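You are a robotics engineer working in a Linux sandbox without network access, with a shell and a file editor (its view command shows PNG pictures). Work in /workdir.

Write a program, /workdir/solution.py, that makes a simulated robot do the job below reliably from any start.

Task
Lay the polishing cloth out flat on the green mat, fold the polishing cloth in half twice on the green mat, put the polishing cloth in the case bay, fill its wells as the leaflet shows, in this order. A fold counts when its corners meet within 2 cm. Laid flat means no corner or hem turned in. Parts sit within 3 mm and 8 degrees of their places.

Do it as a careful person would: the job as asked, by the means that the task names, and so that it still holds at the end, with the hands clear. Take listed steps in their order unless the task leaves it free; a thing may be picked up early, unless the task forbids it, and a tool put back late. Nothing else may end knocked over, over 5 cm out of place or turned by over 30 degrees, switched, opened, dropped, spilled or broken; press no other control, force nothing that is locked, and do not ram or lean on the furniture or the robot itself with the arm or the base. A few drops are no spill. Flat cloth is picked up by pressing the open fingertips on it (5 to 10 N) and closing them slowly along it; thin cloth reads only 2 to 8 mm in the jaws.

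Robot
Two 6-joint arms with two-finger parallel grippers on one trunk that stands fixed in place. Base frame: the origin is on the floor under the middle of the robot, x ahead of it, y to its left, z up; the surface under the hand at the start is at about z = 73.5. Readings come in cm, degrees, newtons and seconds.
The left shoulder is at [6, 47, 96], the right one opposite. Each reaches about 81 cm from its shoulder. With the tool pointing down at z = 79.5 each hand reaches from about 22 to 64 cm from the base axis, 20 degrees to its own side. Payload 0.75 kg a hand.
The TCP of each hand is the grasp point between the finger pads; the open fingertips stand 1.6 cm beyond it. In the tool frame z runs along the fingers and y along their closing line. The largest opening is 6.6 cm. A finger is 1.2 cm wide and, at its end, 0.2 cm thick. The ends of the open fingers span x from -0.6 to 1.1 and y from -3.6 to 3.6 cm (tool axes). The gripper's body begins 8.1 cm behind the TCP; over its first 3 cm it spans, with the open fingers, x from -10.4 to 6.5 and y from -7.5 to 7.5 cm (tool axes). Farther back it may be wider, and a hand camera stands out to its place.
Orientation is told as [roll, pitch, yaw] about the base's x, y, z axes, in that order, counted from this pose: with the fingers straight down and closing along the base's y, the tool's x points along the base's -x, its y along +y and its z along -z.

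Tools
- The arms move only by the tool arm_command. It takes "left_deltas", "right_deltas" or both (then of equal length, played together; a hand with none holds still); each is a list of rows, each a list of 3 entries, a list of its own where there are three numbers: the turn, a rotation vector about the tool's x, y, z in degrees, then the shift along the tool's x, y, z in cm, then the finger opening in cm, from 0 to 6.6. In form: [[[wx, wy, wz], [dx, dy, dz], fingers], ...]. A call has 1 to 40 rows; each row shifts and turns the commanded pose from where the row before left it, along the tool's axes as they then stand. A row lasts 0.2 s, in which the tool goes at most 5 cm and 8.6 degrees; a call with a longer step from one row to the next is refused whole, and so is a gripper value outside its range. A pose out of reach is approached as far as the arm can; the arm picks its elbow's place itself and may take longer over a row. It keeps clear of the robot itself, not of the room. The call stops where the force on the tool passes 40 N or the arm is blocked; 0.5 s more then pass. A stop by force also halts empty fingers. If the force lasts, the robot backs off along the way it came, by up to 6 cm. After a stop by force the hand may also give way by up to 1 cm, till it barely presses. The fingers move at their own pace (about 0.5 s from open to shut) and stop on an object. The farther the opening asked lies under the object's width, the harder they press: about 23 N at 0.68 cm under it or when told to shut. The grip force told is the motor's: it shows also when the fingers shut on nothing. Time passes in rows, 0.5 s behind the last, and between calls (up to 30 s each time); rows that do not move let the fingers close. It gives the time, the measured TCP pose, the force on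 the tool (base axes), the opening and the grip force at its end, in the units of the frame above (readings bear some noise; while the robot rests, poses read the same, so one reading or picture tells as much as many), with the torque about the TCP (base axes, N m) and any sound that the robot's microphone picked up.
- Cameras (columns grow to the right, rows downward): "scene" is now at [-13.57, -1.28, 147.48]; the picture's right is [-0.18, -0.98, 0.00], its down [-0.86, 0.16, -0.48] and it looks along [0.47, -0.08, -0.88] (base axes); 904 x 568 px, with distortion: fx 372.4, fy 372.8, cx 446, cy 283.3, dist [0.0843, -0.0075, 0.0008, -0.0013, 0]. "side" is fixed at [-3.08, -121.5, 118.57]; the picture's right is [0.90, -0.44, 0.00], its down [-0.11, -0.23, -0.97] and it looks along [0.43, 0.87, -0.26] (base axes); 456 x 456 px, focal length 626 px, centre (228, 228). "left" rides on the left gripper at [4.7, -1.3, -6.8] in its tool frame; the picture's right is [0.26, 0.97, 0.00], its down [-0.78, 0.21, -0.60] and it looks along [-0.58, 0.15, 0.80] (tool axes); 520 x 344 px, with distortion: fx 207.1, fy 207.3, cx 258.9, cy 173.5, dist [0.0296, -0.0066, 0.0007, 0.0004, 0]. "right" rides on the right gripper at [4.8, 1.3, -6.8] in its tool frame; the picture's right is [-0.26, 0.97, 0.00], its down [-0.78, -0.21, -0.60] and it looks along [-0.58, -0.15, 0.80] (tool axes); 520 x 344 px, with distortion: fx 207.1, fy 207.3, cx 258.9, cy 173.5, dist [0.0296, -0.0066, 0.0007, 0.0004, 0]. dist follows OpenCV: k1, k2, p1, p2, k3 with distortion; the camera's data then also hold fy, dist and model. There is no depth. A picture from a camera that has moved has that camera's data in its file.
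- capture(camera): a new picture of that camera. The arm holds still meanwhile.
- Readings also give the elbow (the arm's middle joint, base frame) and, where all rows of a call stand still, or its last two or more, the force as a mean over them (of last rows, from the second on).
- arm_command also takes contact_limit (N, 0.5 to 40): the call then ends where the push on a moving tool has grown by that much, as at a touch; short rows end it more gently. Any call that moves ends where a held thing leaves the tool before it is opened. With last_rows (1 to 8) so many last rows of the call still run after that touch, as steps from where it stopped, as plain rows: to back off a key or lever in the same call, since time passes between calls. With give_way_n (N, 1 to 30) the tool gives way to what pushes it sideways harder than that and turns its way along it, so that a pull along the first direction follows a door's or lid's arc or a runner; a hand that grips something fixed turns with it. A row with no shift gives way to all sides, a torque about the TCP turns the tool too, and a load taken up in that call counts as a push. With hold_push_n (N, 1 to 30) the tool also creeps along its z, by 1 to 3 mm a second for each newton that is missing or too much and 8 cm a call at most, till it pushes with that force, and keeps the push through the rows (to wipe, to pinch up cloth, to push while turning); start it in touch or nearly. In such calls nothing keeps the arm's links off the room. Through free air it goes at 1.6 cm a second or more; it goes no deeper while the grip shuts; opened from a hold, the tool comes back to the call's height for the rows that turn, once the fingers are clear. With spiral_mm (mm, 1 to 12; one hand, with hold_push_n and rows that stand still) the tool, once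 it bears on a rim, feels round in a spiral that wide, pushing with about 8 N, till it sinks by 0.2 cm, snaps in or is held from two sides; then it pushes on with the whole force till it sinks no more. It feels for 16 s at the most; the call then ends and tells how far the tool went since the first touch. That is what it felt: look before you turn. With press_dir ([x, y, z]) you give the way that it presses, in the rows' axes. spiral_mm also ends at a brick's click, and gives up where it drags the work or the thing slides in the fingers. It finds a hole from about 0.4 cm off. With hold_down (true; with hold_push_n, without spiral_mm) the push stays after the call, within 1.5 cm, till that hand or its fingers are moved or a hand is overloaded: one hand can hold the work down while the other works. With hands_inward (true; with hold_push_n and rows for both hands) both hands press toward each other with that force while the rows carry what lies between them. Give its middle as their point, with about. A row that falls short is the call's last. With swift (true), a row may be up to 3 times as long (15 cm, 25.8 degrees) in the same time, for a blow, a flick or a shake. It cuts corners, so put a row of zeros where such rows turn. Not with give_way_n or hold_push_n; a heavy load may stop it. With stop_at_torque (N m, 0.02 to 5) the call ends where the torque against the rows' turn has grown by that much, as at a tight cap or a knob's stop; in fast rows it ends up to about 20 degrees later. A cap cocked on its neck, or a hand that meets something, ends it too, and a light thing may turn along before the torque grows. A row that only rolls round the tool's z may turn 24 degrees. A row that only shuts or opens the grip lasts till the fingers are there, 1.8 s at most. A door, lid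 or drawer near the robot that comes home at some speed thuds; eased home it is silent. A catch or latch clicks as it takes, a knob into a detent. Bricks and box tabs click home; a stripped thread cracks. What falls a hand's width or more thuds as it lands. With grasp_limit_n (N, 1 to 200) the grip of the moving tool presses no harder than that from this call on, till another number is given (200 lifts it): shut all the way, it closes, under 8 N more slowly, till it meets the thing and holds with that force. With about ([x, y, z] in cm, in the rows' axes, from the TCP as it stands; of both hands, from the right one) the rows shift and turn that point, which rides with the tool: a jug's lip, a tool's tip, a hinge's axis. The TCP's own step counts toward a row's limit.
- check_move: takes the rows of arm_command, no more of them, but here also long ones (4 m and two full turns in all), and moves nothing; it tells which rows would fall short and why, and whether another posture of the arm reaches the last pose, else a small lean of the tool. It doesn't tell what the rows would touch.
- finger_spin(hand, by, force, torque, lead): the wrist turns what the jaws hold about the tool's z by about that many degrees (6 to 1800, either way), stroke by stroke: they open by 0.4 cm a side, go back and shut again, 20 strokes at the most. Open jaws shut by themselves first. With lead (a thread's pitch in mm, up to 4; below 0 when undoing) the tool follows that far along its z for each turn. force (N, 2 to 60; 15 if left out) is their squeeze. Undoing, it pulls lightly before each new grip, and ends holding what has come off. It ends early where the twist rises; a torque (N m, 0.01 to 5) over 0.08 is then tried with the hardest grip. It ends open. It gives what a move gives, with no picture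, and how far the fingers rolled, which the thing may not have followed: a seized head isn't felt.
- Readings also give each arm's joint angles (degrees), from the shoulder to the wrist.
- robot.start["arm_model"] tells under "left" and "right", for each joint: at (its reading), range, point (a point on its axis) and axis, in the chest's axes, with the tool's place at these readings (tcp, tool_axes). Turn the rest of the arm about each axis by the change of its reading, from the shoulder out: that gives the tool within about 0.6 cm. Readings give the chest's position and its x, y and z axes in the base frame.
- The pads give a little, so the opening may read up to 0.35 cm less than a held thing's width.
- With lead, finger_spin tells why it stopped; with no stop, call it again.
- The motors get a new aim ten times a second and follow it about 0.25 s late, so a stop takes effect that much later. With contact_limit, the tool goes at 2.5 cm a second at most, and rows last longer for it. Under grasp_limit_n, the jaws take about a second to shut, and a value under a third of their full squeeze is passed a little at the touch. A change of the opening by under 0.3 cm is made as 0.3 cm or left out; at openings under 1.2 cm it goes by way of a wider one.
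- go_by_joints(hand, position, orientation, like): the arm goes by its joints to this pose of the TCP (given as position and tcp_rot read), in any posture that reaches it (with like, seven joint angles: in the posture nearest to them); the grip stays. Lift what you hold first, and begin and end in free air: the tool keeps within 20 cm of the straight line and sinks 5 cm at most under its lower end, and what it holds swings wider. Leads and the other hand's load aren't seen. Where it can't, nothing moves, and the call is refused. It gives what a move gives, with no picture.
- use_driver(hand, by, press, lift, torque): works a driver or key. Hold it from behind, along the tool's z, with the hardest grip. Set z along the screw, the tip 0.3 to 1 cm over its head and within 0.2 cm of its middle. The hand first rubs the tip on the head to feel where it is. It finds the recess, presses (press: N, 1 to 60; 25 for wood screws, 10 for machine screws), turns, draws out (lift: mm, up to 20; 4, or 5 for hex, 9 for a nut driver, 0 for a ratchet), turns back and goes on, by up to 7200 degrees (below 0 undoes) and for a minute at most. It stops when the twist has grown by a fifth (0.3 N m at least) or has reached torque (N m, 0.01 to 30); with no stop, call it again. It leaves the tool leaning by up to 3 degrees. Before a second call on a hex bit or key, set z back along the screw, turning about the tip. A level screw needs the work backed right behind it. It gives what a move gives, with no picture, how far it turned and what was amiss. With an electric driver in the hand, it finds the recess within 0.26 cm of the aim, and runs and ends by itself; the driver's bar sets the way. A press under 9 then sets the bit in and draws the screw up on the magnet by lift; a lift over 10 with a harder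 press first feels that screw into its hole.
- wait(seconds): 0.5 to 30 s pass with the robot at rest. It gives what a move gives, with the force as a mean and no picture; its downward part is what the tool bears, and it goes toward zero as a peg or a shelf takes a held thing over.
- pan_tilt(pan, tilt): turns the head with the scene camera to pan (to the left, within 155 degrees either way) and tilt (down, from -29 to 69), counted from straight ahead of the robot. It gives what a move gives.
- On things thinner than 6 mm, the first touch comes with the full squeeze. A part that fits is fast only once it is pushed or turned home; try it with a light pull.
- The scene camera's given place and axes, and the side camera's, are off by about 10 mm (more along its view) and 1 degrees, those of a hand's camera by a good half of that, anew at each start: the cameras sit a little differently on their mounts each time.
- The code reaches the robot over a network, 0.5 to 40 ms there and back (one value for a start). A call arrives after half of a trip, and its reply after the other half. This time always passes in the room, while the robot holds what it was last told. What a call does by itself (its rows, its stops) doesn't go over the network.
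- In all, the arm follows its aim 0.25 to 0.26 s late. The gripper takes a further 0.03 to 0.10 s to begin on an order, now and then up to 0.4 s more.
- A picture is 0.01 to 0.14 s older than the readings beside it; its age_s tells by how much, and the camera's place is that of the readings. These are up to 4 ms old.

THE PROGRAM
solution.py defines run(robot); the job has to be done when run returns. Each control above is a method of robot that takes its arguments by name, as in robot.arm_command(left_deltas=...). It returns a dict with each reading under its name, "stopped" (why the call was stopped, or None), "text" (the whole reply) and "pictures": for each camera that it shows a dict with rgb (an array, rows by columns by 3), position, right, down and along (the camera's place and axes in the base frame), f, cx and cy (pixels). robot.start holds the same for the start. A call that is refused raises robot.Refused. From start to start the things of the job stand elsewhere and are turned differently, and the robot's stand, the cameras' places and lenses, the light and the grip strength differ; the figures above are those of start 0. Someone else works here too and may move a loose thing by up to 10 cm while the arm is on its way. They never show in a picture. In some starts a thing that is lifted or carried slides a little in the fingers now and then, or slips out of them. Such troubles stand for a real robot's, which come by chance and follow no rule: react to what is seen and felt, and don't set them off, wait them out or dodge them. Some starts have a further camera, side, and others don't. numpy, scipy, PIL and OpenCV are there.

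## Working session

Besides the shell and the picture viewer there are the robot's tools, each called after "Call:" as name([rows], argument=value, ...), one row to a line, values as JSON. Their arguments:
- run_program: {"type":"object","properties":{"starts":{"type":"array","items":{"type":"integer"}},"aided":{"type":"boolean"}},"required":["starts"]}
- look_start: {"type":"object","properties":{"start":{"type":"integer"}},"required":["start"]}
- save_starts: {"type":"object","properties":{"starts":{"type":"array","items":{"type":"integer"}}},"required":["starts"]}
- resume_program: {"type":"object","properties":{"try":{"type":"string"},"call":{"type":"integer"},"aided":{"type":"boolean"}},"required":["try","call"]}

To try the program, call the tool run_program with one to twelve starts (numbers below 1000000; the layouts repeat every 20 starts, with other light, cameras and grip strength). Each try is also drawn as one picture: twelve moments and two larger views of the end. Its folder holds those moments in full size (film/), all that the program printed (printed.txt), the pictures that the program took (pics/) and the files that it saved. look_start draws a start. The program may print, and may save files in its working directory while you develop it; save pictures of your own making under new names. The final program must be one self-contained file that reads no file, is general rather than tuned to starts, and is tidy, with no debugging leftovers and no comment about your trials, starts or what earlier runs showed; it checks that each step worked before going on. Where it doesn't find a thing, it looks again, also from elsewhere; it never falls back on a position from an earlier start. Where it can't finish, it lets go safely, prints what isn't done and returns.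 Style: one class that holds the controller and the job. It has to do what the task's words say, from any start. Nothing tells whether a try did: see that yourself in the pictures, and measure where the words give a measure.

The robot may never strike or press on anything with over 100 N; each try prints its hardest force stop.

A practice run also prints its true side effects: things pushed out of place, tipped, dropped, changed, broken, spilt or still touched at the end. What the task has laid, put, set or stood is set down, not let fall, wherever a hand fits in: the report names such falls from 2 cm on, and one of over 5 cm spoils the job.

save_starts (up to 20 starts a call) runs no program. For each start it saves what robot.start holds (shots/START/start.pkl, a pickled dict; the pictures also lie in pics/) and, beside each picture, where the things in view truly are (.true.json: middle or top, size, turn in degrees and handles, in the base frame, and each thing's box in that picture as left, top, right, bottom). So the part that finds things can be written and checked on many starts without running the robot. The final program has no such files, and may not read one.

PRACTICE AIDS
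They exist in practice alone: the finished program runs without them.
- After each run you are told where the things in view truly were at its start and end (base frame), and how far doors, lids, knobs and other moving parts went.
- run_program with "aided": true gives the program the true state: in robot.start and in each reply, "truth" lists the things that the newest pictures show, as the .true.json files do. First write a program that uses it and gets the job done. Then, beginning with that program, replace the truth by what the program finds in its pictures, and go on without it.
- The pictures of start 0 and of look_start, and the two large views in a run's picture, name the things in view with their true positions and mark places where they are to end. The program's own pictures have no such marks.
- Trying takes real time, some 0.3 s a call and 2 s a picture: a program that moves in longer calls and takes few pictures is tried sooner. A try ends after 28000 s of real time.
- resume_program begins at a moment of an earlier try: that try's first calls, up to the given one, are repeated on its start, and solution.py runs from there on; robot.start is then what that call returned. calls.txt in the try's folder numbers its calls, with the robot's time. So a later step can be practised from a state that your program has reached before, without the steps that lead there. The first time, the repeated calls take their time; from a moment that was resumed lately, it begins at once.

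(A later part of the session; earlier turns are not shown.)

```bash
cd /workdir && cat tmp/t2.py && python3 tmp/t2.py 096
```

```text
import sys; sys.path.insert(0,'/workdir')
from dev import *
from builtins import print
for f in sorted(glob.glob('runs/%s*/cyc_*.pkl'%sys.argv[1])):
    d=pickle.load(open(f,'rb')); hem,fold,far=d['grip']; a=unit(hem-fold); n=np.cross(UP,a)
    print(f[5:-4],d['v'],far,'strip left/right len',((d['strip']-hem)@n).round(2))
    for tag,c,poses,op,across in d['stage']:
        if c is None: continue
        p=poses[far][0]; q=poses[OTHER[far]][0]; u=unit(p-q); w=unit(np.cross(UP,u)); v=np.cross(u,w)
        print('  ',tag,'along',((c-p)@u).round(1),'side',((c-p)@w).round(1),'up',((c-p)@v).round(1),'gap %.1f'%norm(p-q),'z %.1f %.1f'%(p[2]-MAT_Z,q[2]-MAT_Z),list(op.values()))
    c=d['end']; e=(c-c.mean(0))@turn(UP*d['across']); print('   end along',e[:,0].round(1),'out',e[:,1].round(1),'z',(c[:,2]-MAT_Z).round(1),'%.2f'%norm(c[:,None]-c[None]).max())
096_start463/cyc_0 {'B': 19.0, 'S': 0.7, 'T': 0} left strip left/right len [ 14.89 -14.6  -15.3   14.4 ]
   down along [ 0.3 -0.7 -0.8 -0.2] side [ 13.5 -15.  -15.9  13.6] up [0.6 0.  0.  0.4] gap 13.8 z 0.3 0.4 [4.6, 3.86]
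   hung along [ 0.3 -3.  -3.3 -7.6] side [ 2.3 -3.7 -9.   6.9] up [-11.6 -14.  -14.4 -13.5] gap 13.3 z 14.6 14.1 [0.16, 0.78]
   laid along [  0.1  -2.7  -7.6 -12.2] side [11.5 13.7  7.7 15.4] up [-0.3 -0.4 -0.9 -1. ] gap 13.8 z 1.0 1.3 [0.16, 0.18]
   end along [ 5.8  2.9 -2.  -6.6] out [-0.8  1.6 -4.4  3.4] z [0.6 0.6 0.3 0.2] 13.10
096_start464/cyc_0 {'B': 16.5, 'S': 0.7, 'T': 0} left strip left/right len [ 14.4  -14.59 -14.89  14.8 ]
   down along [ 0.4 -0.5 -0.5  0.5] side [ 13.7 -15.4 -15.5  13.2] up [-0.2 -0.2  0.4  0. ] gap 13.7 z 0.3 0.4 [4.62, 3.71]
   hung along [ 1.7 -2.2 -1.9  1.3] side [-1.1 -3.9 -4.6  1.9] up [-11.6 -14.3 -14.2 -11.3] gap 13.1 z 14.4 14.0 [0.2, 0.2]
   laid along [ 1.2 -2.1 -1.6  0.4] side [11.6 13.9 13.7 11.9] up [-0.7 -0.3 -0.8 -0.4] gap 13.6 z 0.9 0.8 [0.2, 0.2]
   end along [ 1.8 -1.6 -1.1  0.9] out [-1.1  1.1  1.  -0.8] z [0.2 0.6 0.1 0.5] 4.07
096_start467/cyc_0 {'B': 16.5, 'S': 0.7, 'T': 30} right strip left/right len [ 14.58 -14.71 -14.93  14.95]
   down along [ 0.2 -0.5 -0.2  0.2] side [ 13.8 -15.5 -15.2  13.3] up [ 0.1 -0.1 -0.   0.5] gap 13.8 z 0.2 0.6 [3.83, 4.55]
   hung along [ 1.2  1.3 -0.3  0.2] side [ 2.8  0.4 -4.   3. ] up [-11.  -12.5 -14.3 -11.3] gap 12.9 z 14.4 14.6 [0.17, 0.23]
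   laid along [ 0.6  0.5 -2.5 -1.4] side [11.6 13.2 13.7 12.7] up [ 0.2 -0.7  0.   1.1] gap 13.3 z 0.8 0.9 [0.17, 0.2]
   end along [ 1.2  1.1 -1.8 -0.6] out [-1.1  0.4  1.  -0.4] z [0.5 0.1 0.8 1.3] 3.67
096_start480/cyc_0 {'B': 19.0, 'S': 0.7, 'T': 0} left strip left/right len [ 14.44 -14.63 -14.95  14.63]
   down along [ 0.5 -0.9 -0.5  0. ] side [ 13.7 -15.3 -15.1  12.9] up [-0.1 -0.1  0.4  0.1] gap 13.7 z 0.2 0.5 [4.62, 3.73]
   hung along [ 1.  -2.  -1.8 -0. ] side [ 2.  -3.8 -4.   2.2] up [-11.8 -14.2 -13.9 -11.5] gap 13.2 z 14.3 14.5 [0.17, 0.23]
   laid along [ 1.  -1.5 -2.2 -0.1] side [11.7 14.3 14.4 12.4] up [-0.4 -0.  -0.5 -0.2] gap 13.7 z 0.6 0.9 [0.17, 0.23]
   end along [ 1.7 -0.8 -1.5  0.6] out [-1.4  1.1  1.2 -0.9] z [0.2 0.6 0.1 0.5] 4.12
096_start482/cyc_0 {'B': 16.5, 'S': 0.7, 'T': 0} left strip left/right len [ 14.19 -15.31 -14.61  14.78]
   down along [ 0.1 -1.5 -1.5  0.1] side [ 13.4 -16.1 -15.2  13.3] up [-0.1  0.2  0.5  0.7] gap 13.9 z 0.2 0.4 [4.54, 3.82]
   hung along [ 1.2 -1.9 -2.2  1. ] side [ 0.1 -3.4 -3.4  1.5] up [-11.5 -14.4 -14.  -11.4] gap 14.0 z 14.6 14.2 [0.25, 0.3]
   laid along [ 0.9 -1.8 -2.7  0.3] side [11.6 14.3 14.3 12.8] up [-0.3 -0.4 -0.5  0.1] gap 13.7 z 0.4 1.1 [0.25, 0.32]
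   end along [ 1.8 -1.1 -1.9  1.2] out [-1.7  1.2  1.  -0.5] z [0.1 0.1 0.1 0.7] 4.49
096_start488/cyc_0 {'B': 19.0, 'S': 0.3, 'T': 30} left strip left/right len [ 15.16 -14.17 -15.08  14.64]
   down along [-0.3  0.   0.3  0.2] side [ 14.9 -14.4 -14.9  13.4] up [-0.1 -0.1  0.6  0.1] gap 13.7 z 0.2 0.5 [4.61, 3.74]
   hung along [ 0.2 -0.6 -0.9  0.4] side [-1.1 -1.1 -2.6 -0.6] up [-13.6 -13.1 -14.3 -12.1] gap 13.1 z 14.5 14.2 [0.79, 0.22]
   tilted along [-0.1  0.2 -0.3 -0. ] side [ 0.3 -0.5 -4.2  0.6] up [-13.8 -12.7 -13.7 -12.4] gap 13.1 z 16.3 15.8 [0.22, 0.22]
   laid along [0.3 1.  0.6 0.3] side [13.3 11.  12.7 12.7] up [-0.6 -0.7 -1.1 -0.4] gap 13.7 z 1.2 1.0 [0.22, 0.22]
   end along [-0.2  0.5  0.  -0.3] out [ 0.9 -1.4  0.3  0.3] z [0.7 0.6 0.1 0.8] 2.41
096_start488/cyc_1 {'B': 16.5, 'S': 0.3, 'T': 30} left strip left/right len [-15.29  14.21  15.51 -14.19]
   down along [-0.5 -0.   0.2  0.1] side [-15.5  14.1  14.6 -14.4] up [-0.2  0.   0.1  0. ] gap 13.4 z 0.3 0.5 [4.64, 3.74]
   hung along [-1.   1.4  0.7 -0.6] side [-4.   2.2  4.2 -3.6] up [-14.2 -10.9 -12.9 -13.5] gap 12.9 z 14.3 14.2 [0.25, 0.76]
   tilted along [-0.9  1.4  1.1 -0.2] side [ 0.1  2.8  3.7 -1.6] up [-15.  -10.8 -12.9 -13.7] gap 12.7 z 16.1 16.2 [0.25, 0.76]
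   laid along [-2.   1.2  0.1 -0.8] side [14.4 11.4 13.5 13.1] up [-0.7 -0.6 -0.4 -1.1] gap 13.5 z 1.2 1.4 [0.25, 0.36]
   end along [-1.6  1.5  0.6 -0.5] out [ 1.4 -1.6  0.1  0. ] z [0.5 0.6 0.8 0.1] 4.32
096_start491/cyc_0 {'B': 16.5, 'S': 0.7, 'T': 0} left strip left/right len [ 14.45 -14.84 -14.85  14.85]
   down along [ 0.6 -0.8 -0.6  0.3] side [ 13.6 -15.7 -15.5  13. ] up [-0.1 -0.1  0.2  0.4] gap 13.8 z 0.2 0.5 [4.62, 3.82]
   hung along [ 1.1 -1.3 -1.3  0.5] side [ 1.3 -2.2 -3.5  1.5] up [-11.8 -14.6 -14.2 -11.6] gap 13.5 z 14.7 14.3 [0.15, 0.2]
   laid along [ 1.9 -0.9 -0.9  1.1] side [11.7 13.9 13.7 11.9] up [-0.8 -0.6 -0.9 -0.3] gap 13.6 z 1.0 1.0 [0.15, 0.21]
   end along [ 1.6 -1.2 -1.2  0.7] out [-1.1  1.1  0.9 -0.8] z [0.2 0.4 0.1 0.7] 3.53
096_start496/cyc_0 {'B': 16.5, 'S': 0.7, 'T': 30} left strip left/right len [ 14.79 -14.86 -12.83  16.64]
   down along [-0.4 -0.8 -0.1 -4.7] side [ 14.  -15.6 -13.5  15.4] up [0.2 1.  0.7 0. ] gap 13.5 z 0.2 0.4 [4.56, 3.78]
   hung along [ 0.2 -1.7 -0.8 -4.8] side [ 0.9 -5.4 -4.3  2.7] up [-12.2 -13.9 -12.6 -13.2] gap 13.0 z 14.3 14.5 [0.27, 0.22]
   tilted along [ 0.2 -1.8 -2.4 -2.4] side [ 0.4 -3.2 -1.8  0.6] up [-12.4 -14.8 -14.6 -11.2] gap 13.2 z 14.9 16.3 [0.27, 0.22]
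   laid along [ 0.5 -1.7 -3.2 -2.3] side [11.9 14.5 14.3 12. ] up [-0.9 -1.  -1.   0.1] gap 13.4 z 1.1 1.1 [0.27, 0.22]
   end along [ 2.2 -0.1 -1.6 -0.6] out [-1.3  1.4  1.1 -1.1] z [0.2 0.1 0.1 1.1] 4.50
096_start499/cyc_0 {'B': 19.0, 'S': 0.7, 'T': 0} left strip left/right len [ 14.56 -14.52 -14.53  14.76]
   down along [ 0.6 -0.8 -0.4  0.4] side [ 13.7 -15.3 -14.9  13.3] up [-0.1 -0.1  0.4  0.4] gap 13.3 z 0.2 0.4 [4.61, 3.74]
   hung along [ 1.3 -1.7 -0.7 -0.3] side [ 1.4 -1.4 -1.5  2.9] up [-12.  -14.7 -13.2 -12.6] gap 13.2 z 14.8 14.5 [0.23, 0.2]
   laid along [ 1.4 -1.1  0.  -0.7] side [11.7 14.4 12.9 13.4] up [-0.5 -0.6 -0.7 -0.4] gap 13.3 z 0.8 1.3 [0.23, 0.2]
   end along [ 1.5 -1.   0.1 -0.5] out [-1.4  1.3 -0.2  0.3] z [0.3 0.3 0.1 0.5] 3.68
```

```bash
cd /workdir && cat src/30_cloth_sight.py src/45_flat.py
```

```text
    # ------------------------------------------------------ seeing the cloth

    def behind_fingers(self, camera):
        """The pixels of a hand's picture that its fingers cover."""
        point, axes = self.pose_behind(camera)
        gap = self.reading[camera["name"] + "_opening"] / 2
        shape = np.array([[x, gap + y, z] for xs, ys, z in (((-0.6, 0.6), (-0.1, 0.3), 0.1), ((-2.4, 1.7), (0, 2.4), -5))
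                          for x in xs for y in ys])
        covered = np.zeros(camera["rgb"].shape[:2], np.uint8)
        for side in (1, -1):
            pixels = self.project(camera, point + (shape * vec(1, side, 1)) @ axes.T)
            cv2.fillConvexPoly(covered, cv2.convexHull(np.clip(pixels, -999, 1999).astype(np.int32)), 1)
        return covered

    def cloth_outline(self, camera, centre=None, z=MAT_Z + 0.1):
        """The cloth's outline from above, anticlockwise in steps of 0.2, and which of it is in plain view.

        With a centre, only the part near it. None if no cloth shows.
        """
        if centre is None:
            cell, (x, y) = 0.125, np.meshgrid(np.arange(-30, 32, 0.125), np.arange(-24, 52, 0.125))
        else:
            middle = (centre - self.mat) @ self.mat_axes
            cell, (x, y) = 0.06, np.meshgrid(*(middle[i] + np.arange(-11, 11, 0.06) for i in (0, 1)))
        ground = np.stack([x, y, np.full_like(x, z - MAT_Z)], -1) @ self.mat_axes.T + self.mat
        pixels = self.project(camera, ground)
        rgb = cv2.GaussianBlur(self.sample(camera["rgb"], pixels), (0, 0), 1)
        plain = 1 - (self.behind_fingers(camera) if camera["name"] in HANDS else 0 * camera["rgb"][..., 0])
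        plain = (self.sample(plain.astype(np.float32), pixels) > 0.99).astype(np.uint8)
        red, blue = self.chroma(rgb)
        over_mat = np.maximum(abs(x), abs(y)) < MAT / 2 - 0.6
        mask = np.where(over_mat, (red > 0.06) & (rgb[..., 0] > 35), (red > 0.29) & (red - blue > 0.62)) & plain
        mask = cv2.morphologyEx(mask, cv2.MORPH_CLOSE, np.ones((5, 5), np.uint8))
        outlines = cv2.findContours(mask, cv2.RETR_EXTERNAL, cv2.CHAIN_APPROX_NONE)[0]
        outline = max(outlines, key=cv2.contourArea, default=None)
        if outline is None or cv2.contourArea(outline) * cell ** 2 < (60 if centre is None else 6):
            return None
        if cv2.contourArea(outline, oriented=True) < 0:
            outline = outline[::-1]
        cells = outline[:, 0, 1], outline[:, 0, 0]
        plain = cv2.erode(plain, np.ones((7, 7), np.uint8), borderValue=0)[cells]
        points = sum(np.roll(ground[cells], shift, 0) for shift in (-2, -1, 0, 1, 2)) / 5
        length = np.r_[0, np.cumsum(norm(np.roll(points, -1, 0) - points))]
        stations = np.arange(0, length[-1], 0.2)
        points = np.stack([np.interp(stations, length[:-1], points[:, i]) for i in range(3)], -1)
        return points, np.interp(stations, length[:-1], plain) > 0.9

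    @staticmethod
    def corners_of(outline):
        """The outline's corners: tip, inward heading, angle, blunt (tip to outline) and both straight runs."""
        points, plain = outline
        ahead, behind = (unit(np.roll(points, shift, 0) - points) for shift in (-12, 12))
        sharp = np.where(np.cross(ahead, behind)[:, 2] > 0, (ahead * behind).sum(1), -1)
        peaks = sharp >= np.max([np.roll(sharp, shift) for shift in range(-10, 11)], 0)
        corners = []
        for i in np.flatnonzero(peaks & (sharp > -0.75) & plain):
            lines = []
            for way in (1, -1):
                run = (i + way * np.arange(4, 160)) % len(points)
                near = points[run[:15]][plain[run[:15]]]
                if len(near) < 7:
                    break
                along = np.linalg.svd(near - near.mean(0))[2][0]
                along = along * np.sign(along @ (near[-1] - near[0]))
                off = np.abs(np.cross(along, points[run] - near.mean(0))[:, 2])
                bent = np.flatnonzero(off > 0.25 + 0.016 * np.arange(len(run)))
                lines.append((near.mean(0), along, 0.2 * (4 + (bent[0] if len(bent) else len(run)))))
            if len(lines) < 2 or lines[0][1] @ lines[1][1] < -0.95:
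                continue
            (a, u, run_ahead), (b, v, run_behind) = lines
            tip = a + u * np.cross(b - a, v)[2] / np.cross(u, v)[2] if u @ v < 0.95 else points[i] - u
            blunt = norm(points - tip).min()
            corners.append({"tip": tip if blunt < 0.8 else points[i], "yaw": heading(u + v), "blunt": blunt,
                            "angle": np.degrees(np.arccos(u @ v)), "runs": (run_ahead, run_behind)})
        return corners

    @staticmethod
    def corner_doubt(corner):
        """How unlike a true corner of the cloth this is; under 1 it is a good one."""
        return (abs(corner["angle"] - 88) / 25 + max(0, corner["blunt"] - 0.3) / 0.4
                + max(0, 6 - min(corner["runs"])) / 4 + max(0, 12 - max(corner["runs"])) / 20)

    def see_cloth(self):
        """The cloth's outline, corners (the best first), area and enclosing box; None if it does not show."""
        self.park()
        outline = self.cloth_outline(self.look("scene"))
        if outline is None:
            return None
        flat = outline[0][:, :2].astype(np.float32)
        box = cv2.minAreaRect(flat)
        return {"outline": outline[0], "corners": sorted(self.corners_of(outline), key=self.corner_doubt),
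                "area": cv2.contourArea(flat), "sides": sorted(box[1]),
                "box": np.array([at_height(p, MAT_Z) for p in cv2.boxPoints(box)])}

    def box_corner(self, sight, way):
        """The cloth's corner that lies farthest along the heading way; its doubt is high if it is amiss."""
        ideal = max(sight["box"], key=lambda p: p @ toward(way))
        corner = min(sight["corners"], key=lambda c: norm(c["tip"] - ideal), default=None)
        if corner is None or norm(corner["tip"] - ideal) > 4:
            return {"tip": ideal, "yaw": way + 180, "blunt": 4, "angle": 90, "runs": (0, 0)}
        return corner

    def overhang(self, sight):
        return np.abs((sight["outline"] - self.mat) @ self.mat_axes)[:, :2].max() - MAT / 2

    def corner_from_hand(self, hand, corner):
        """The same corner as the hand's camera shows it, or None if the cloth's edge is not there."""
        outline = self.cloth_outline(self.look_placed(hand), corner["tip"])
        if outline is None:
            return None

        def unlike(other):
            return norm(other["tip"] - corner["tip"]) / 3 + abs(wrap(other["yaw"] - corner["yaw"])) / 60

        best = min(self.corners_of(outline), key=unlike, default=None)
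        if best and unlike(best) < 1.3:
            return best
        near = outline[0][outline[1] & (norm(outline[0] - corner["tip"]) < 2)]
        return dict(corner, tip=near[(near @ toward(corner["yaw"])).argmin()]) if len(near) else None

    # ----------------------------------------------------- laying it out flat

    def laying_line(self):
        """The y at which to lay the cloth, and the x up to which the hands then reach its far corners."""
        def rated(y):
            spot = self.corner_spot("right", {"tip": vec(self.mat[0] - 15.5, y - 15.5, MAT_Z), "yaw": 45}, 1.1)
            x = self.farthest_hem(y)
            return (abs(y - self.mat[1]) + 4 * max(0, self.mat[0] + 12.5 - x)
                    + (20 if spot is None else abs(wrap(yaw_of(spot[1]) - 45, 180)) / 10)), y, x

        self.line = self.line or min(map(rated, self.mat[1] + np.arange(-2.4, 2.5, 0.8)))[1:]
        return self.line

    def farthest_hem(self, y):
        """The x up to which both hands can stroke out the far corners of a cloth whose middle is at y."""
        for x in self.mat[0] + np.arange(13, -2, -0.5):
            points = {h: vec(x - 0.9, y + SIDE[h] * (CLOTH / 2 - 0.9), MAT_Z) for h in HANDS}
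            if all(self.sliding_axes(h, point, point) is not None for h, point in points.items()):
                break
        return x

    def square_corners(self, sight):
        """The corners of a cloth that lies about square: far left, near left, near right, far right."""
        return [self.box_corner(sight, way) for way in (45, 135, 225, 315)]

    def is_flat(self, sight, lenience=0):
        corners = self.square_corners(sight)
        tips = np.array([c["tip"] for c in corners])
        hems = norm(tips - np.roll(tips, 1, 0))
        self.trace("flat? area %.0f hems %s angles %s blunt %s over %.1f" % (sight["area"], hems.round(1), np.round([c["angle"] for c in corners]), np.round([c["blunt"] for c in corners], 1), self.overhang(sight)), [])
        return (sight["area"] > 862 - 15 * lenience and hems.min() > 28.5 - lenience / 2
                and all(60 < c["angle"] < 105 and c["blunt"] < 0.8 for c in corners)
                and self.overhang(sight) < 0.6 + lenience and abs(wrap(heading(tips[0] - tips[1]))) < 15)

    def is_nearly_flat(self, sight, pulled):
        """Whether pulling the far corners would do: they lie a little short, or the whole cloth lies too near."""
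        corners = self.square_corners(sight)
        tips = np.array([c["tip"] for c in corners])
        hanging = tips[:, 0] < self.mat[0] - TABLE_EDGE + 1.5
        return (sight["area"] > (0.88 * np.prod(sight["sides"]) if hanging.any() else 740)
                and norm(tips - np.roll(tips, 1, 0))[[0, 2]].min() > 24.5
                and tips[[0, 3], 0].min() > min(self.mat[0] + 3.5, self.laying_line()[1] - 5)
                and all(hanging[i] or self.corner_doubt(corners[i]) < 1.5 for i in (1, 2))
                and all(self.own_doubt(c) < 2.5 and not (pulled and c["angle"] > 105) for c in corners[::3]))

    def held_doubts(self, corner):
        """The doubts with which this corner was taken, if a hand has just let go of it."""
        return [doubt for point, doubt in self.let_go_at if norm((corner["tip"] - point)[:2]) < 3.2]

    def tries_at(self, corner):
        return sum(norm(corner["tip"] - tip) < 1.5 for tip in self.tried)

    def own_doubt(self, corner):
        """Like corner_doubt, but a good corner stays trusted however the fingers have bent it."""
        return min([self.corner_doubt(corner), 4] + [max(doubt, 0.9) for doubt in self.held_doubts(corner)])

    def drawing_goal(self):
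        return vec(np.clip(self.mat[0] - 13, 34, 39), np.clip(self.mat[1] - 12, -5, 4), MAT_Z)

    def drag(self, hand, lift):
        """Bring the held corner down at the drawing goal, so that the cloth trails behind it.

        With lift, the cloth is first hung up and taken out over the mat.
        """
        goal = self.drawing_goal()
        if lift:
            point, yaw, _ = self.station(hand)
            tops = [goal + UP * 32 + (vec(14, 30, 0) if hand == "left" else vec(17, 14, 0)) * share
                    for share in np.arange(1, 0, -0.1)]
            top = next((p for p in tops if self.leaning(hand, p + toward(45) * 2, yaw, 30) is not None), tops[-1])
            self.carry([{hand: (at_height(point, MAT_Z + 34), yaw, 0)}, {hand: (top, yaw, 30)}])
        back = heading(self.aim(hand)[0] - goal)
        self.carry([{hand: self.held_station(hand, at_height(goal + toward(back) * gap, z), back)}
                    for gap, z in ((6, MAT_Z + 3), (2.5, MAT_Z + 0.8), (0, MAT_Z + 0.3))])
        self.trace("dragged", [hand])

    def draw_out(self, sight, inset, first):
        """Draw the cloth across the mat by one corner, which straightens the hems that meet there.

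        The first time, the near corner of the heap will do; later the cloth is hung up, best by its tail.
        """
        goal = self.drawing_goal()

        def cost(option):
            hand, c = option
            place = max(0, (c["tip"] - goal) @ vec(1, 0.8, 0) - 14) / 3 if first else -norm(c["tip"] - goal) / 20
            return min(self.corner_doubt(c), 4) / 2 + (hand == "right") + 2 * self.tries_at(c) + place + 2 * (norm(c["tip"] - goal) < 6)

        options = [(h, c) for c in sight["corners"] for h in HANDS if self.corner_spot(h, c, inset)]
        if options:
            hand, corner = min(options, key=cost)
            self.trace("draw out %s" % (corner["tip"] - self.mat), [])
            if self.take_corners({hand: corner}, inset):
                way = corner["tip"] - goal
                self.drag(hand, not first or hand == "right" or norm(way) < 12 or abs(wrap(heading(way) - corner["yaw"])) > 110)

    def hem_to_take(self, sight, wish, weight):
        """The two corners that look most like the ends of one hem: (cost, corners, way); or None.

        The way is 1 where the cloth lies ahead of that hem and -1 where behind; one against the wish costs weight.
        """
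        options = []
        for left, right in permutations(sight["corners"], 2):
            hem = left["tip"] - right["tip"]
            if norm(hem) < 16 or abs(wrap(heading(hem) - 90)) > 75:
                continue
            line = right["tip"] + hem * np.linspace(0.1, 0.9, 9)[:, None]
            astray = norm(line[:, None] - sight["outline"]).min(1).max()
            way = -np.sign(np.cross(hem, sight["outline"].mean(0) - right["tip"])[2])
            cost = (sum(self.own_doubt(c) + 2 * self.tries_at(c) for c in (left, right)) + astray / 2
                    + abs(norm(hem) - 28.5) / 3 + 3 * (norm(hem) > CLOTH + 1.5) + weight * (way != wish))
            options.append((cost, {"left": left, "right": right}, way))
        options.sort(key=lambda option: option[0])
        return next((option for option in options if self.corner_spots(option[1], 1.1)), None)

    def hem_stations(self, x, y, height, span, way, least=0):
        """Both hands on a hem that lies across at x, with the cloth toward way (1 ahead, -1 behind)."""
        return {h: self.held_station(h, vec(x, y + SIDE[h] * span / 2, MAT_Z + height), -SIDE[h] * (90 - 45 * way),
                                     least) for h in HANDS}

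    def laying_path(self, span, way):
        """The stations that lay the cloth down from its hanging height, trailing toward way; or None.

        Trailing behind, it is let down beside the table and drawn up over the edge, which smooths it. Trailing
        ahead, it is swung out and drawn a long way, which unrolls whatever is turned under.
        """
        (y, farthest), height, x = self.laying_line(), CLOTH + 2.5, self.mat[0]
        far, brink = min(x + 10.5, farthest - 2), x - TABLE_EDGE - 4
        near = next(at for at in np.arange(brink + 1, x, 0.5)
                    if all(self.leaning(h, vec(at - 0.5, y + SIDE[h] * 14, MAT_Z + 1)) is not None for h in HANDS))
        for short in np.arange(0, 15, 0.5):
            if way < 0:
                steps = ((x - 14, height, 25), (brink, height, 10), (brink, 20, 0), (brink + 12, 10, 0),
                         (far - short - 9, 3.5, 0), (far - short + 0.3, 1.8, 0), (far - short, 0.3, 0))
            else:
                out = x + 15 - short
                steps = ((out - 12, height, 25), (out, height, 25), (out - 10, 24, 20), (near + 5, 10, 0),
                         (near, 5, 0), (max(near, brink + 5.5), 1.2, 0))
            path = [self.hem_stations(at, y + max(0, span - CLOTH) / 2, z, span, way, lean) for at, z, lean in steps]
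            if self.ways_along(path[:2], 1) and self.ways_along(path[-2:], 1) and self.ways_along(path, 2):
                return path
        return None

    def lay_out(self, corners, way, inset):
        """Hang the cloth from two corners and lay it down trailing toward way; True if it was laid."""
        path = self.take_corners(corners, inset) and self.laying_path(CLOTH - 1, way)
        if not path:
            return False
        x, y, _ = (path[0]["left"][0] + path[0]["right"][0]) / 2
        lifted = {h: (point + UP * 4, yaw, lean) for h, (point, yaw, lean) in zip(HANDS, map(self.station, HANDS))}
        gap = min(self.hand_gap() - 0.5, 25.5)
        if not (self.carry([lifted, self.hem_stations(x, y, CLOTH - 7, min(gap, 24), way, 25)], 3.5)
                and self.carry([self.hem_stations(x, y, CLOTH + 3, gap, way, 25)], 1.4)):
            return False
        span = self.draw_taut(lambda span: self.hem_stations(x, y, CLOTH + 3, span, way, 25), gap + 1, 44, 3.1)
        self.trace("hang %.1f way %d" % (span, way), HANDS)
        path = self.holds_all() and self.laying_path(span + 0.8, way)
        legs = path and (((path[:3], 3), (path[3:], 2.2)) if way < 0 else ((path[:1], 1), (path[1:3], 4.6), (path[3:], 2.2)))
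        if not (legs and all(self.carry(*leg) and self.holds_all() for leg in legs)):
            return False
        self.trace("laid", HANDS)
        self.let_go(*HANDS, opening=3.6)
        return True

    def sliding_axes(self, hand, start, end):
        """Tool axes with which the shut fingertips can stroke the mat from start to end; or None."""
        far = max(start, end, key=lambda p: norm(p - self.shoulder[hand])) - UP * 1.2
        out = self.bearing(hand, far)
        for change in sorted(range(-90, 91, 30), key=abs):
            leaning = [turn(toward(out - 90) * lean) @ tool_axes(out + change) for lean in range(0, 47, 3)]
            leaning = [axes for axes in leaning if self.reaches(hand, far, axes, 1.5)]
            axes = next((axes for margin in (4, 2.5, 1.5) for axes in leaning if self.reaches(hand, far, axes, margin)), None)
            if axes is not None and min(self.clearance(p, axes, 0) for p in (start, end)) > 0.8:
                return axes
        return None

    def corner_stroke(self, hand, corner, goal):
        """The stroke (start, axes, end) that brings a far corner to goal; None if there is none.

        Where the corner is out of reach, the fingertips push it ahead from a place farther back on the side hem.
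        """
        for back, short in [(0, 0), (0, 0.4), (0, 0.8)] + [(back, 0.4) for back in np.arange(1.5, 16, 1.5)]:
            inward = -135 * SIDE[hand]
            turned = np.clip(wrap(corner["yaw"] - inward), -5, 5) if back else wrap(corner["yaw"] - inward)
            start = at_height(corner["tip"] + toward(inward + turned) * 1.3 - toward(turned) * back, MAT_Z)
            end = goal + toward(inward) * 1.3 - vec(back + short, 0, 0)
            axes = self.sliding_axes(hand, start, end)
            if axes is not None:
                return start + UP * (0.1 + 0.49 * np.sin(np.radians(lean_of(axes)))), axes, end
        return None

    def pull_corners(self, sight):
        """Stroke the far corners out to where they belong, which draws the whole cloth onto the mat.

        Where that is out of reach, corners that have just been let go are first smoothed as far as the hands get.
        """
        far_left, near_left, near_right, far_right = self.square_corners(sight)
        corners, near = {"left": far_left, "right": far_right}, np.array([near_left["tip"], near_right["tip"]])
        middle = vec(np.clip(near[:, 0].max() + CLOTH + 0.2, self.mat[0] + 12.4, self.mat[0] + 17),
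                     np.clip(near[:, 1].mean(), self.mat[1] - 2.4, self.mat[1] + 2), MAT_Z)
        if self.held_doubts(far_right) and self.laying_line()[1] < self.mat[0] + 12:
            middle[:2] = self.laying_line()[::-1]
        self.let_go_at = []

        def strokes():
            plan = {h: self.corner_stroke(h, corners[h], middle + vec(0, SIDE[h] * (CLOTH / 2 + 0.1), 0)) for h in HANDS}
            return None if None in plan.values() else plan

        plan = strokes()
        if plan is None:
            return
        self.approach({h: (point + UP * 6, axes) for h, (point, axes, _) in plan.items()}, OPEN)
        corners = {h: self.corner_from_hand(h, corners[h]) for h in HANDS}
        plan = None if None in corners.values() else strokes()
        if plan is None:
            return
        self.trace("strokes %s" % [((p - self.mat)[:2].round(1), (e - self.mat)[:2].round(1)) for p, _, e in plan.values()], [])
        self.approach({h: (point + UP * 4.5, axes) for h, (point, axes, _) in plan.items()}, 0)
        self.touch_down({h: plan[h][:2] for h in HANDS})
        self.correct_touch({h: plan[h][:2] for h in HANDS}, 0.45)
        self.slide({h: plan[h][2] for h in HANDS})
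        self.lift_off(*HANDS)

    def unfold(self, sight, way):
        """Hang a folded cloth up by the top layer of its corner that lies toward the heading way, and draw it out."""
        if self.take_corners({"left": self.box_corner(sight, way)}, 3.2):
            self.drag("left", True)
        self.put_down()

    def lay_flat(self):
        """Lay the cloth out till it is seen to lie flat on the mat; gives that sight, or None."""
        laid, drawn, pulls = 0, False, 0
        for attempt in range(60):
            sight = self.see_cloth()
            if sight is None or self.is_flat(sight, min(0.5 * (attempt // 8), 1.5)):
                return sight
            if pulls < 3 and self.is_nearly_flat(sight, pulls):
                pulls += 1
                self.pull_corners(sight)
                continue
            hem = self.hem_to_take(sight, -laid or -1, 6 if laid else 2)
            self.trace("hem %s" % (hem and (round(hem[0], 1), hem[2]),), [])
            drawn = hem is None or hem[0] > (9 if drawn else 7 if self.tried else 2.5)
            laid, pulls, inset = 0, 0, 3.2 if self.layered and sight["area"] < 500 else 1.1
            if drawn:
                self.draw_out(sight, inset, not self.tried)
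            elif self.lay_out(*hem[1:], inset):
                laid = hem[2]
            self.put_down()
        return None
```

```bash
cd /workdir && python3 tmp/t2.py 095; cat vw.py; ls runs/096_start461 | head -50
```

```text
095_start442/cyc_0 {'B': 19.0, 'S': 0.0, 'T': 30} left strip left/right len [ 14.47 -14.44 -14.84  14.87]
   down along [-0.2  0.1  0.3 -0.6] side [ 14.4 -14.5 -14.6  14.2] up [-0.  -0.   0.6  0.7] gap 13.5 z 0.1 0.4 [4.51, 3.7]
   hung along [0.8 0.1 0.6 0. ] side [-0.5 -0.8 -1.7  0.9] up [-13.5 -13.  -12.7 -12.7] gap 13.4 z 14.6 14.0 [0.22, 0.22]
   tilted along [0.8 0.4 1.1 0.2] side [ 1.  -0.  -1.   1.2] up [-13.4 -13.2 -12.7 -12.8] gap 13.2 z 16.2 15.9 [0.22, 0.22]
   laid along [-0.2 -0.3  0.4 -0.4] side [13.4 12.5 11.8 13.2] up [-0.8 -1.  -1.1 -0.1] gap 13.7 z 1.2 1.1 [0.22, 0.22]
   end along [-0.  -0.1  0.5 -0.3] out [ 0.6 -0.2 -0.9  0.5] z [0.4 0.2 0.1 1.1] 1.97
095_start449/cyc_0 {'B': 19.0, 'S': 0.4, 'T': 0} left strip left/right len [ 14.59 -14.83 -14.83  14.78]
   down along [-0.  -0.3 -0.2 -0.2] side [ 14.2 -15.1 -14.6  14.2] up [0.  0.  0.6 0.6] gap 13.7 z 0.1 0.5 [4.5, 3.72]
   hung along [ 0.5 -0.3  0.9  0.4] side [ 0.8  0.4 -1.7  1.6] up [-13.4 -13.1 -12.8 -13. ] gap 13.2 z 14.4 14.0 [0.22, 0.28]
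   laid along [-0.3 -0.5 -0.1 -0.6] side [13.4 12.5 12.5 13.9] up [-0.7 -0.8 -1.1 -0.1] gap 13.9 z 1.2 1.0 [0.22, 0.31]
   end along [ 0.1 -0.1  0.3 -0.3] out [ 0.3 -0.5 -0.6  0.7] z [0.5 0.4 0.1 1.1] 1.74
# python3 vw.py cols RUN... : close-ups and mat-centred top views (all but the first) in one sheet
import sys,glob,cv2,numpy as np
cols=int(sys.argv[1]); ims=[]; S=220
for r in sys.argv[2:]:
    r,*k=r.split(':')
    for d in sorted(glob.glob(f'runs/{r}*')):
        tops=sorted(glob.glob(d+'/top_*.png')); cus=sorted(glob.glob(d+'/cu_*.png'))
        if k and k[0]: tops=[tops[int(i)] for i in k[0].split(',') if -len(tops)<=int(i)<len(tops)]
        if len(k)>1: cus=[cus[int(i)] for i in k[1].split(',') if i and int(i)<len(cus)]
        for f in tops:
            im=cv2.resize(cv2.imread(f)[25:375,193:543],(S,S),interpolation=cv2.INTER_AREA); cv2.putText(im,d[5:8]+'/'+d.split('start')[1]+' '+f[-6:-4],(3,14),0,.45,(0,255,255)); ims.append(im)
        ims+=[cv2.resize(cv2.imread(f),(S,S),interpolation=cv2.INTER_AREA) for f in cus]
ims+=[ims[0]*0]*(-len(ims)%cols); cv2.imwrite('tmp/m.png',np.vstack([np.hstack(ims[i:i+cols]) for i in range(0,len(ims),cols)]))
calls.txt
film
film.png
log.txt
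pics
printed.txt
snap_00.pkl
snap_01.pkl
snap_02.pkl
snap_03.pkl
snap_04.pkl
snap_05.pkl
snap_06.pkl
snap_07.pkl
snap_08.pkl
snap_09.pkl
snap_10.pkl
snap_11.pkl
snap_12.pkl
snap_13.pkl
snap_14.pkl
snap_15.pkl
solution.py
state_00.pkl
state_01.pkl
state_02.pkl
state_03.pkl
state_04.pkl
state_05.pkl
state_06.pkl
state_07.pkl
state_08.pkl
state_09.pkl
state_10.pkl
state_11.pkl
state_12.pkl
state_13.pkl
state_14.pkl
state_15.pkl
top_00.png
top_01.png
top_02.png
top_03.png
top_04.png
top_05.png
top_06.png
top_07.png
top_08.png
top_09.png
top_10.png
```

```bash
cd /workdir && python3 vw.py 8 096_start461 096_start465 096_start474
```

```text
(no output)
```

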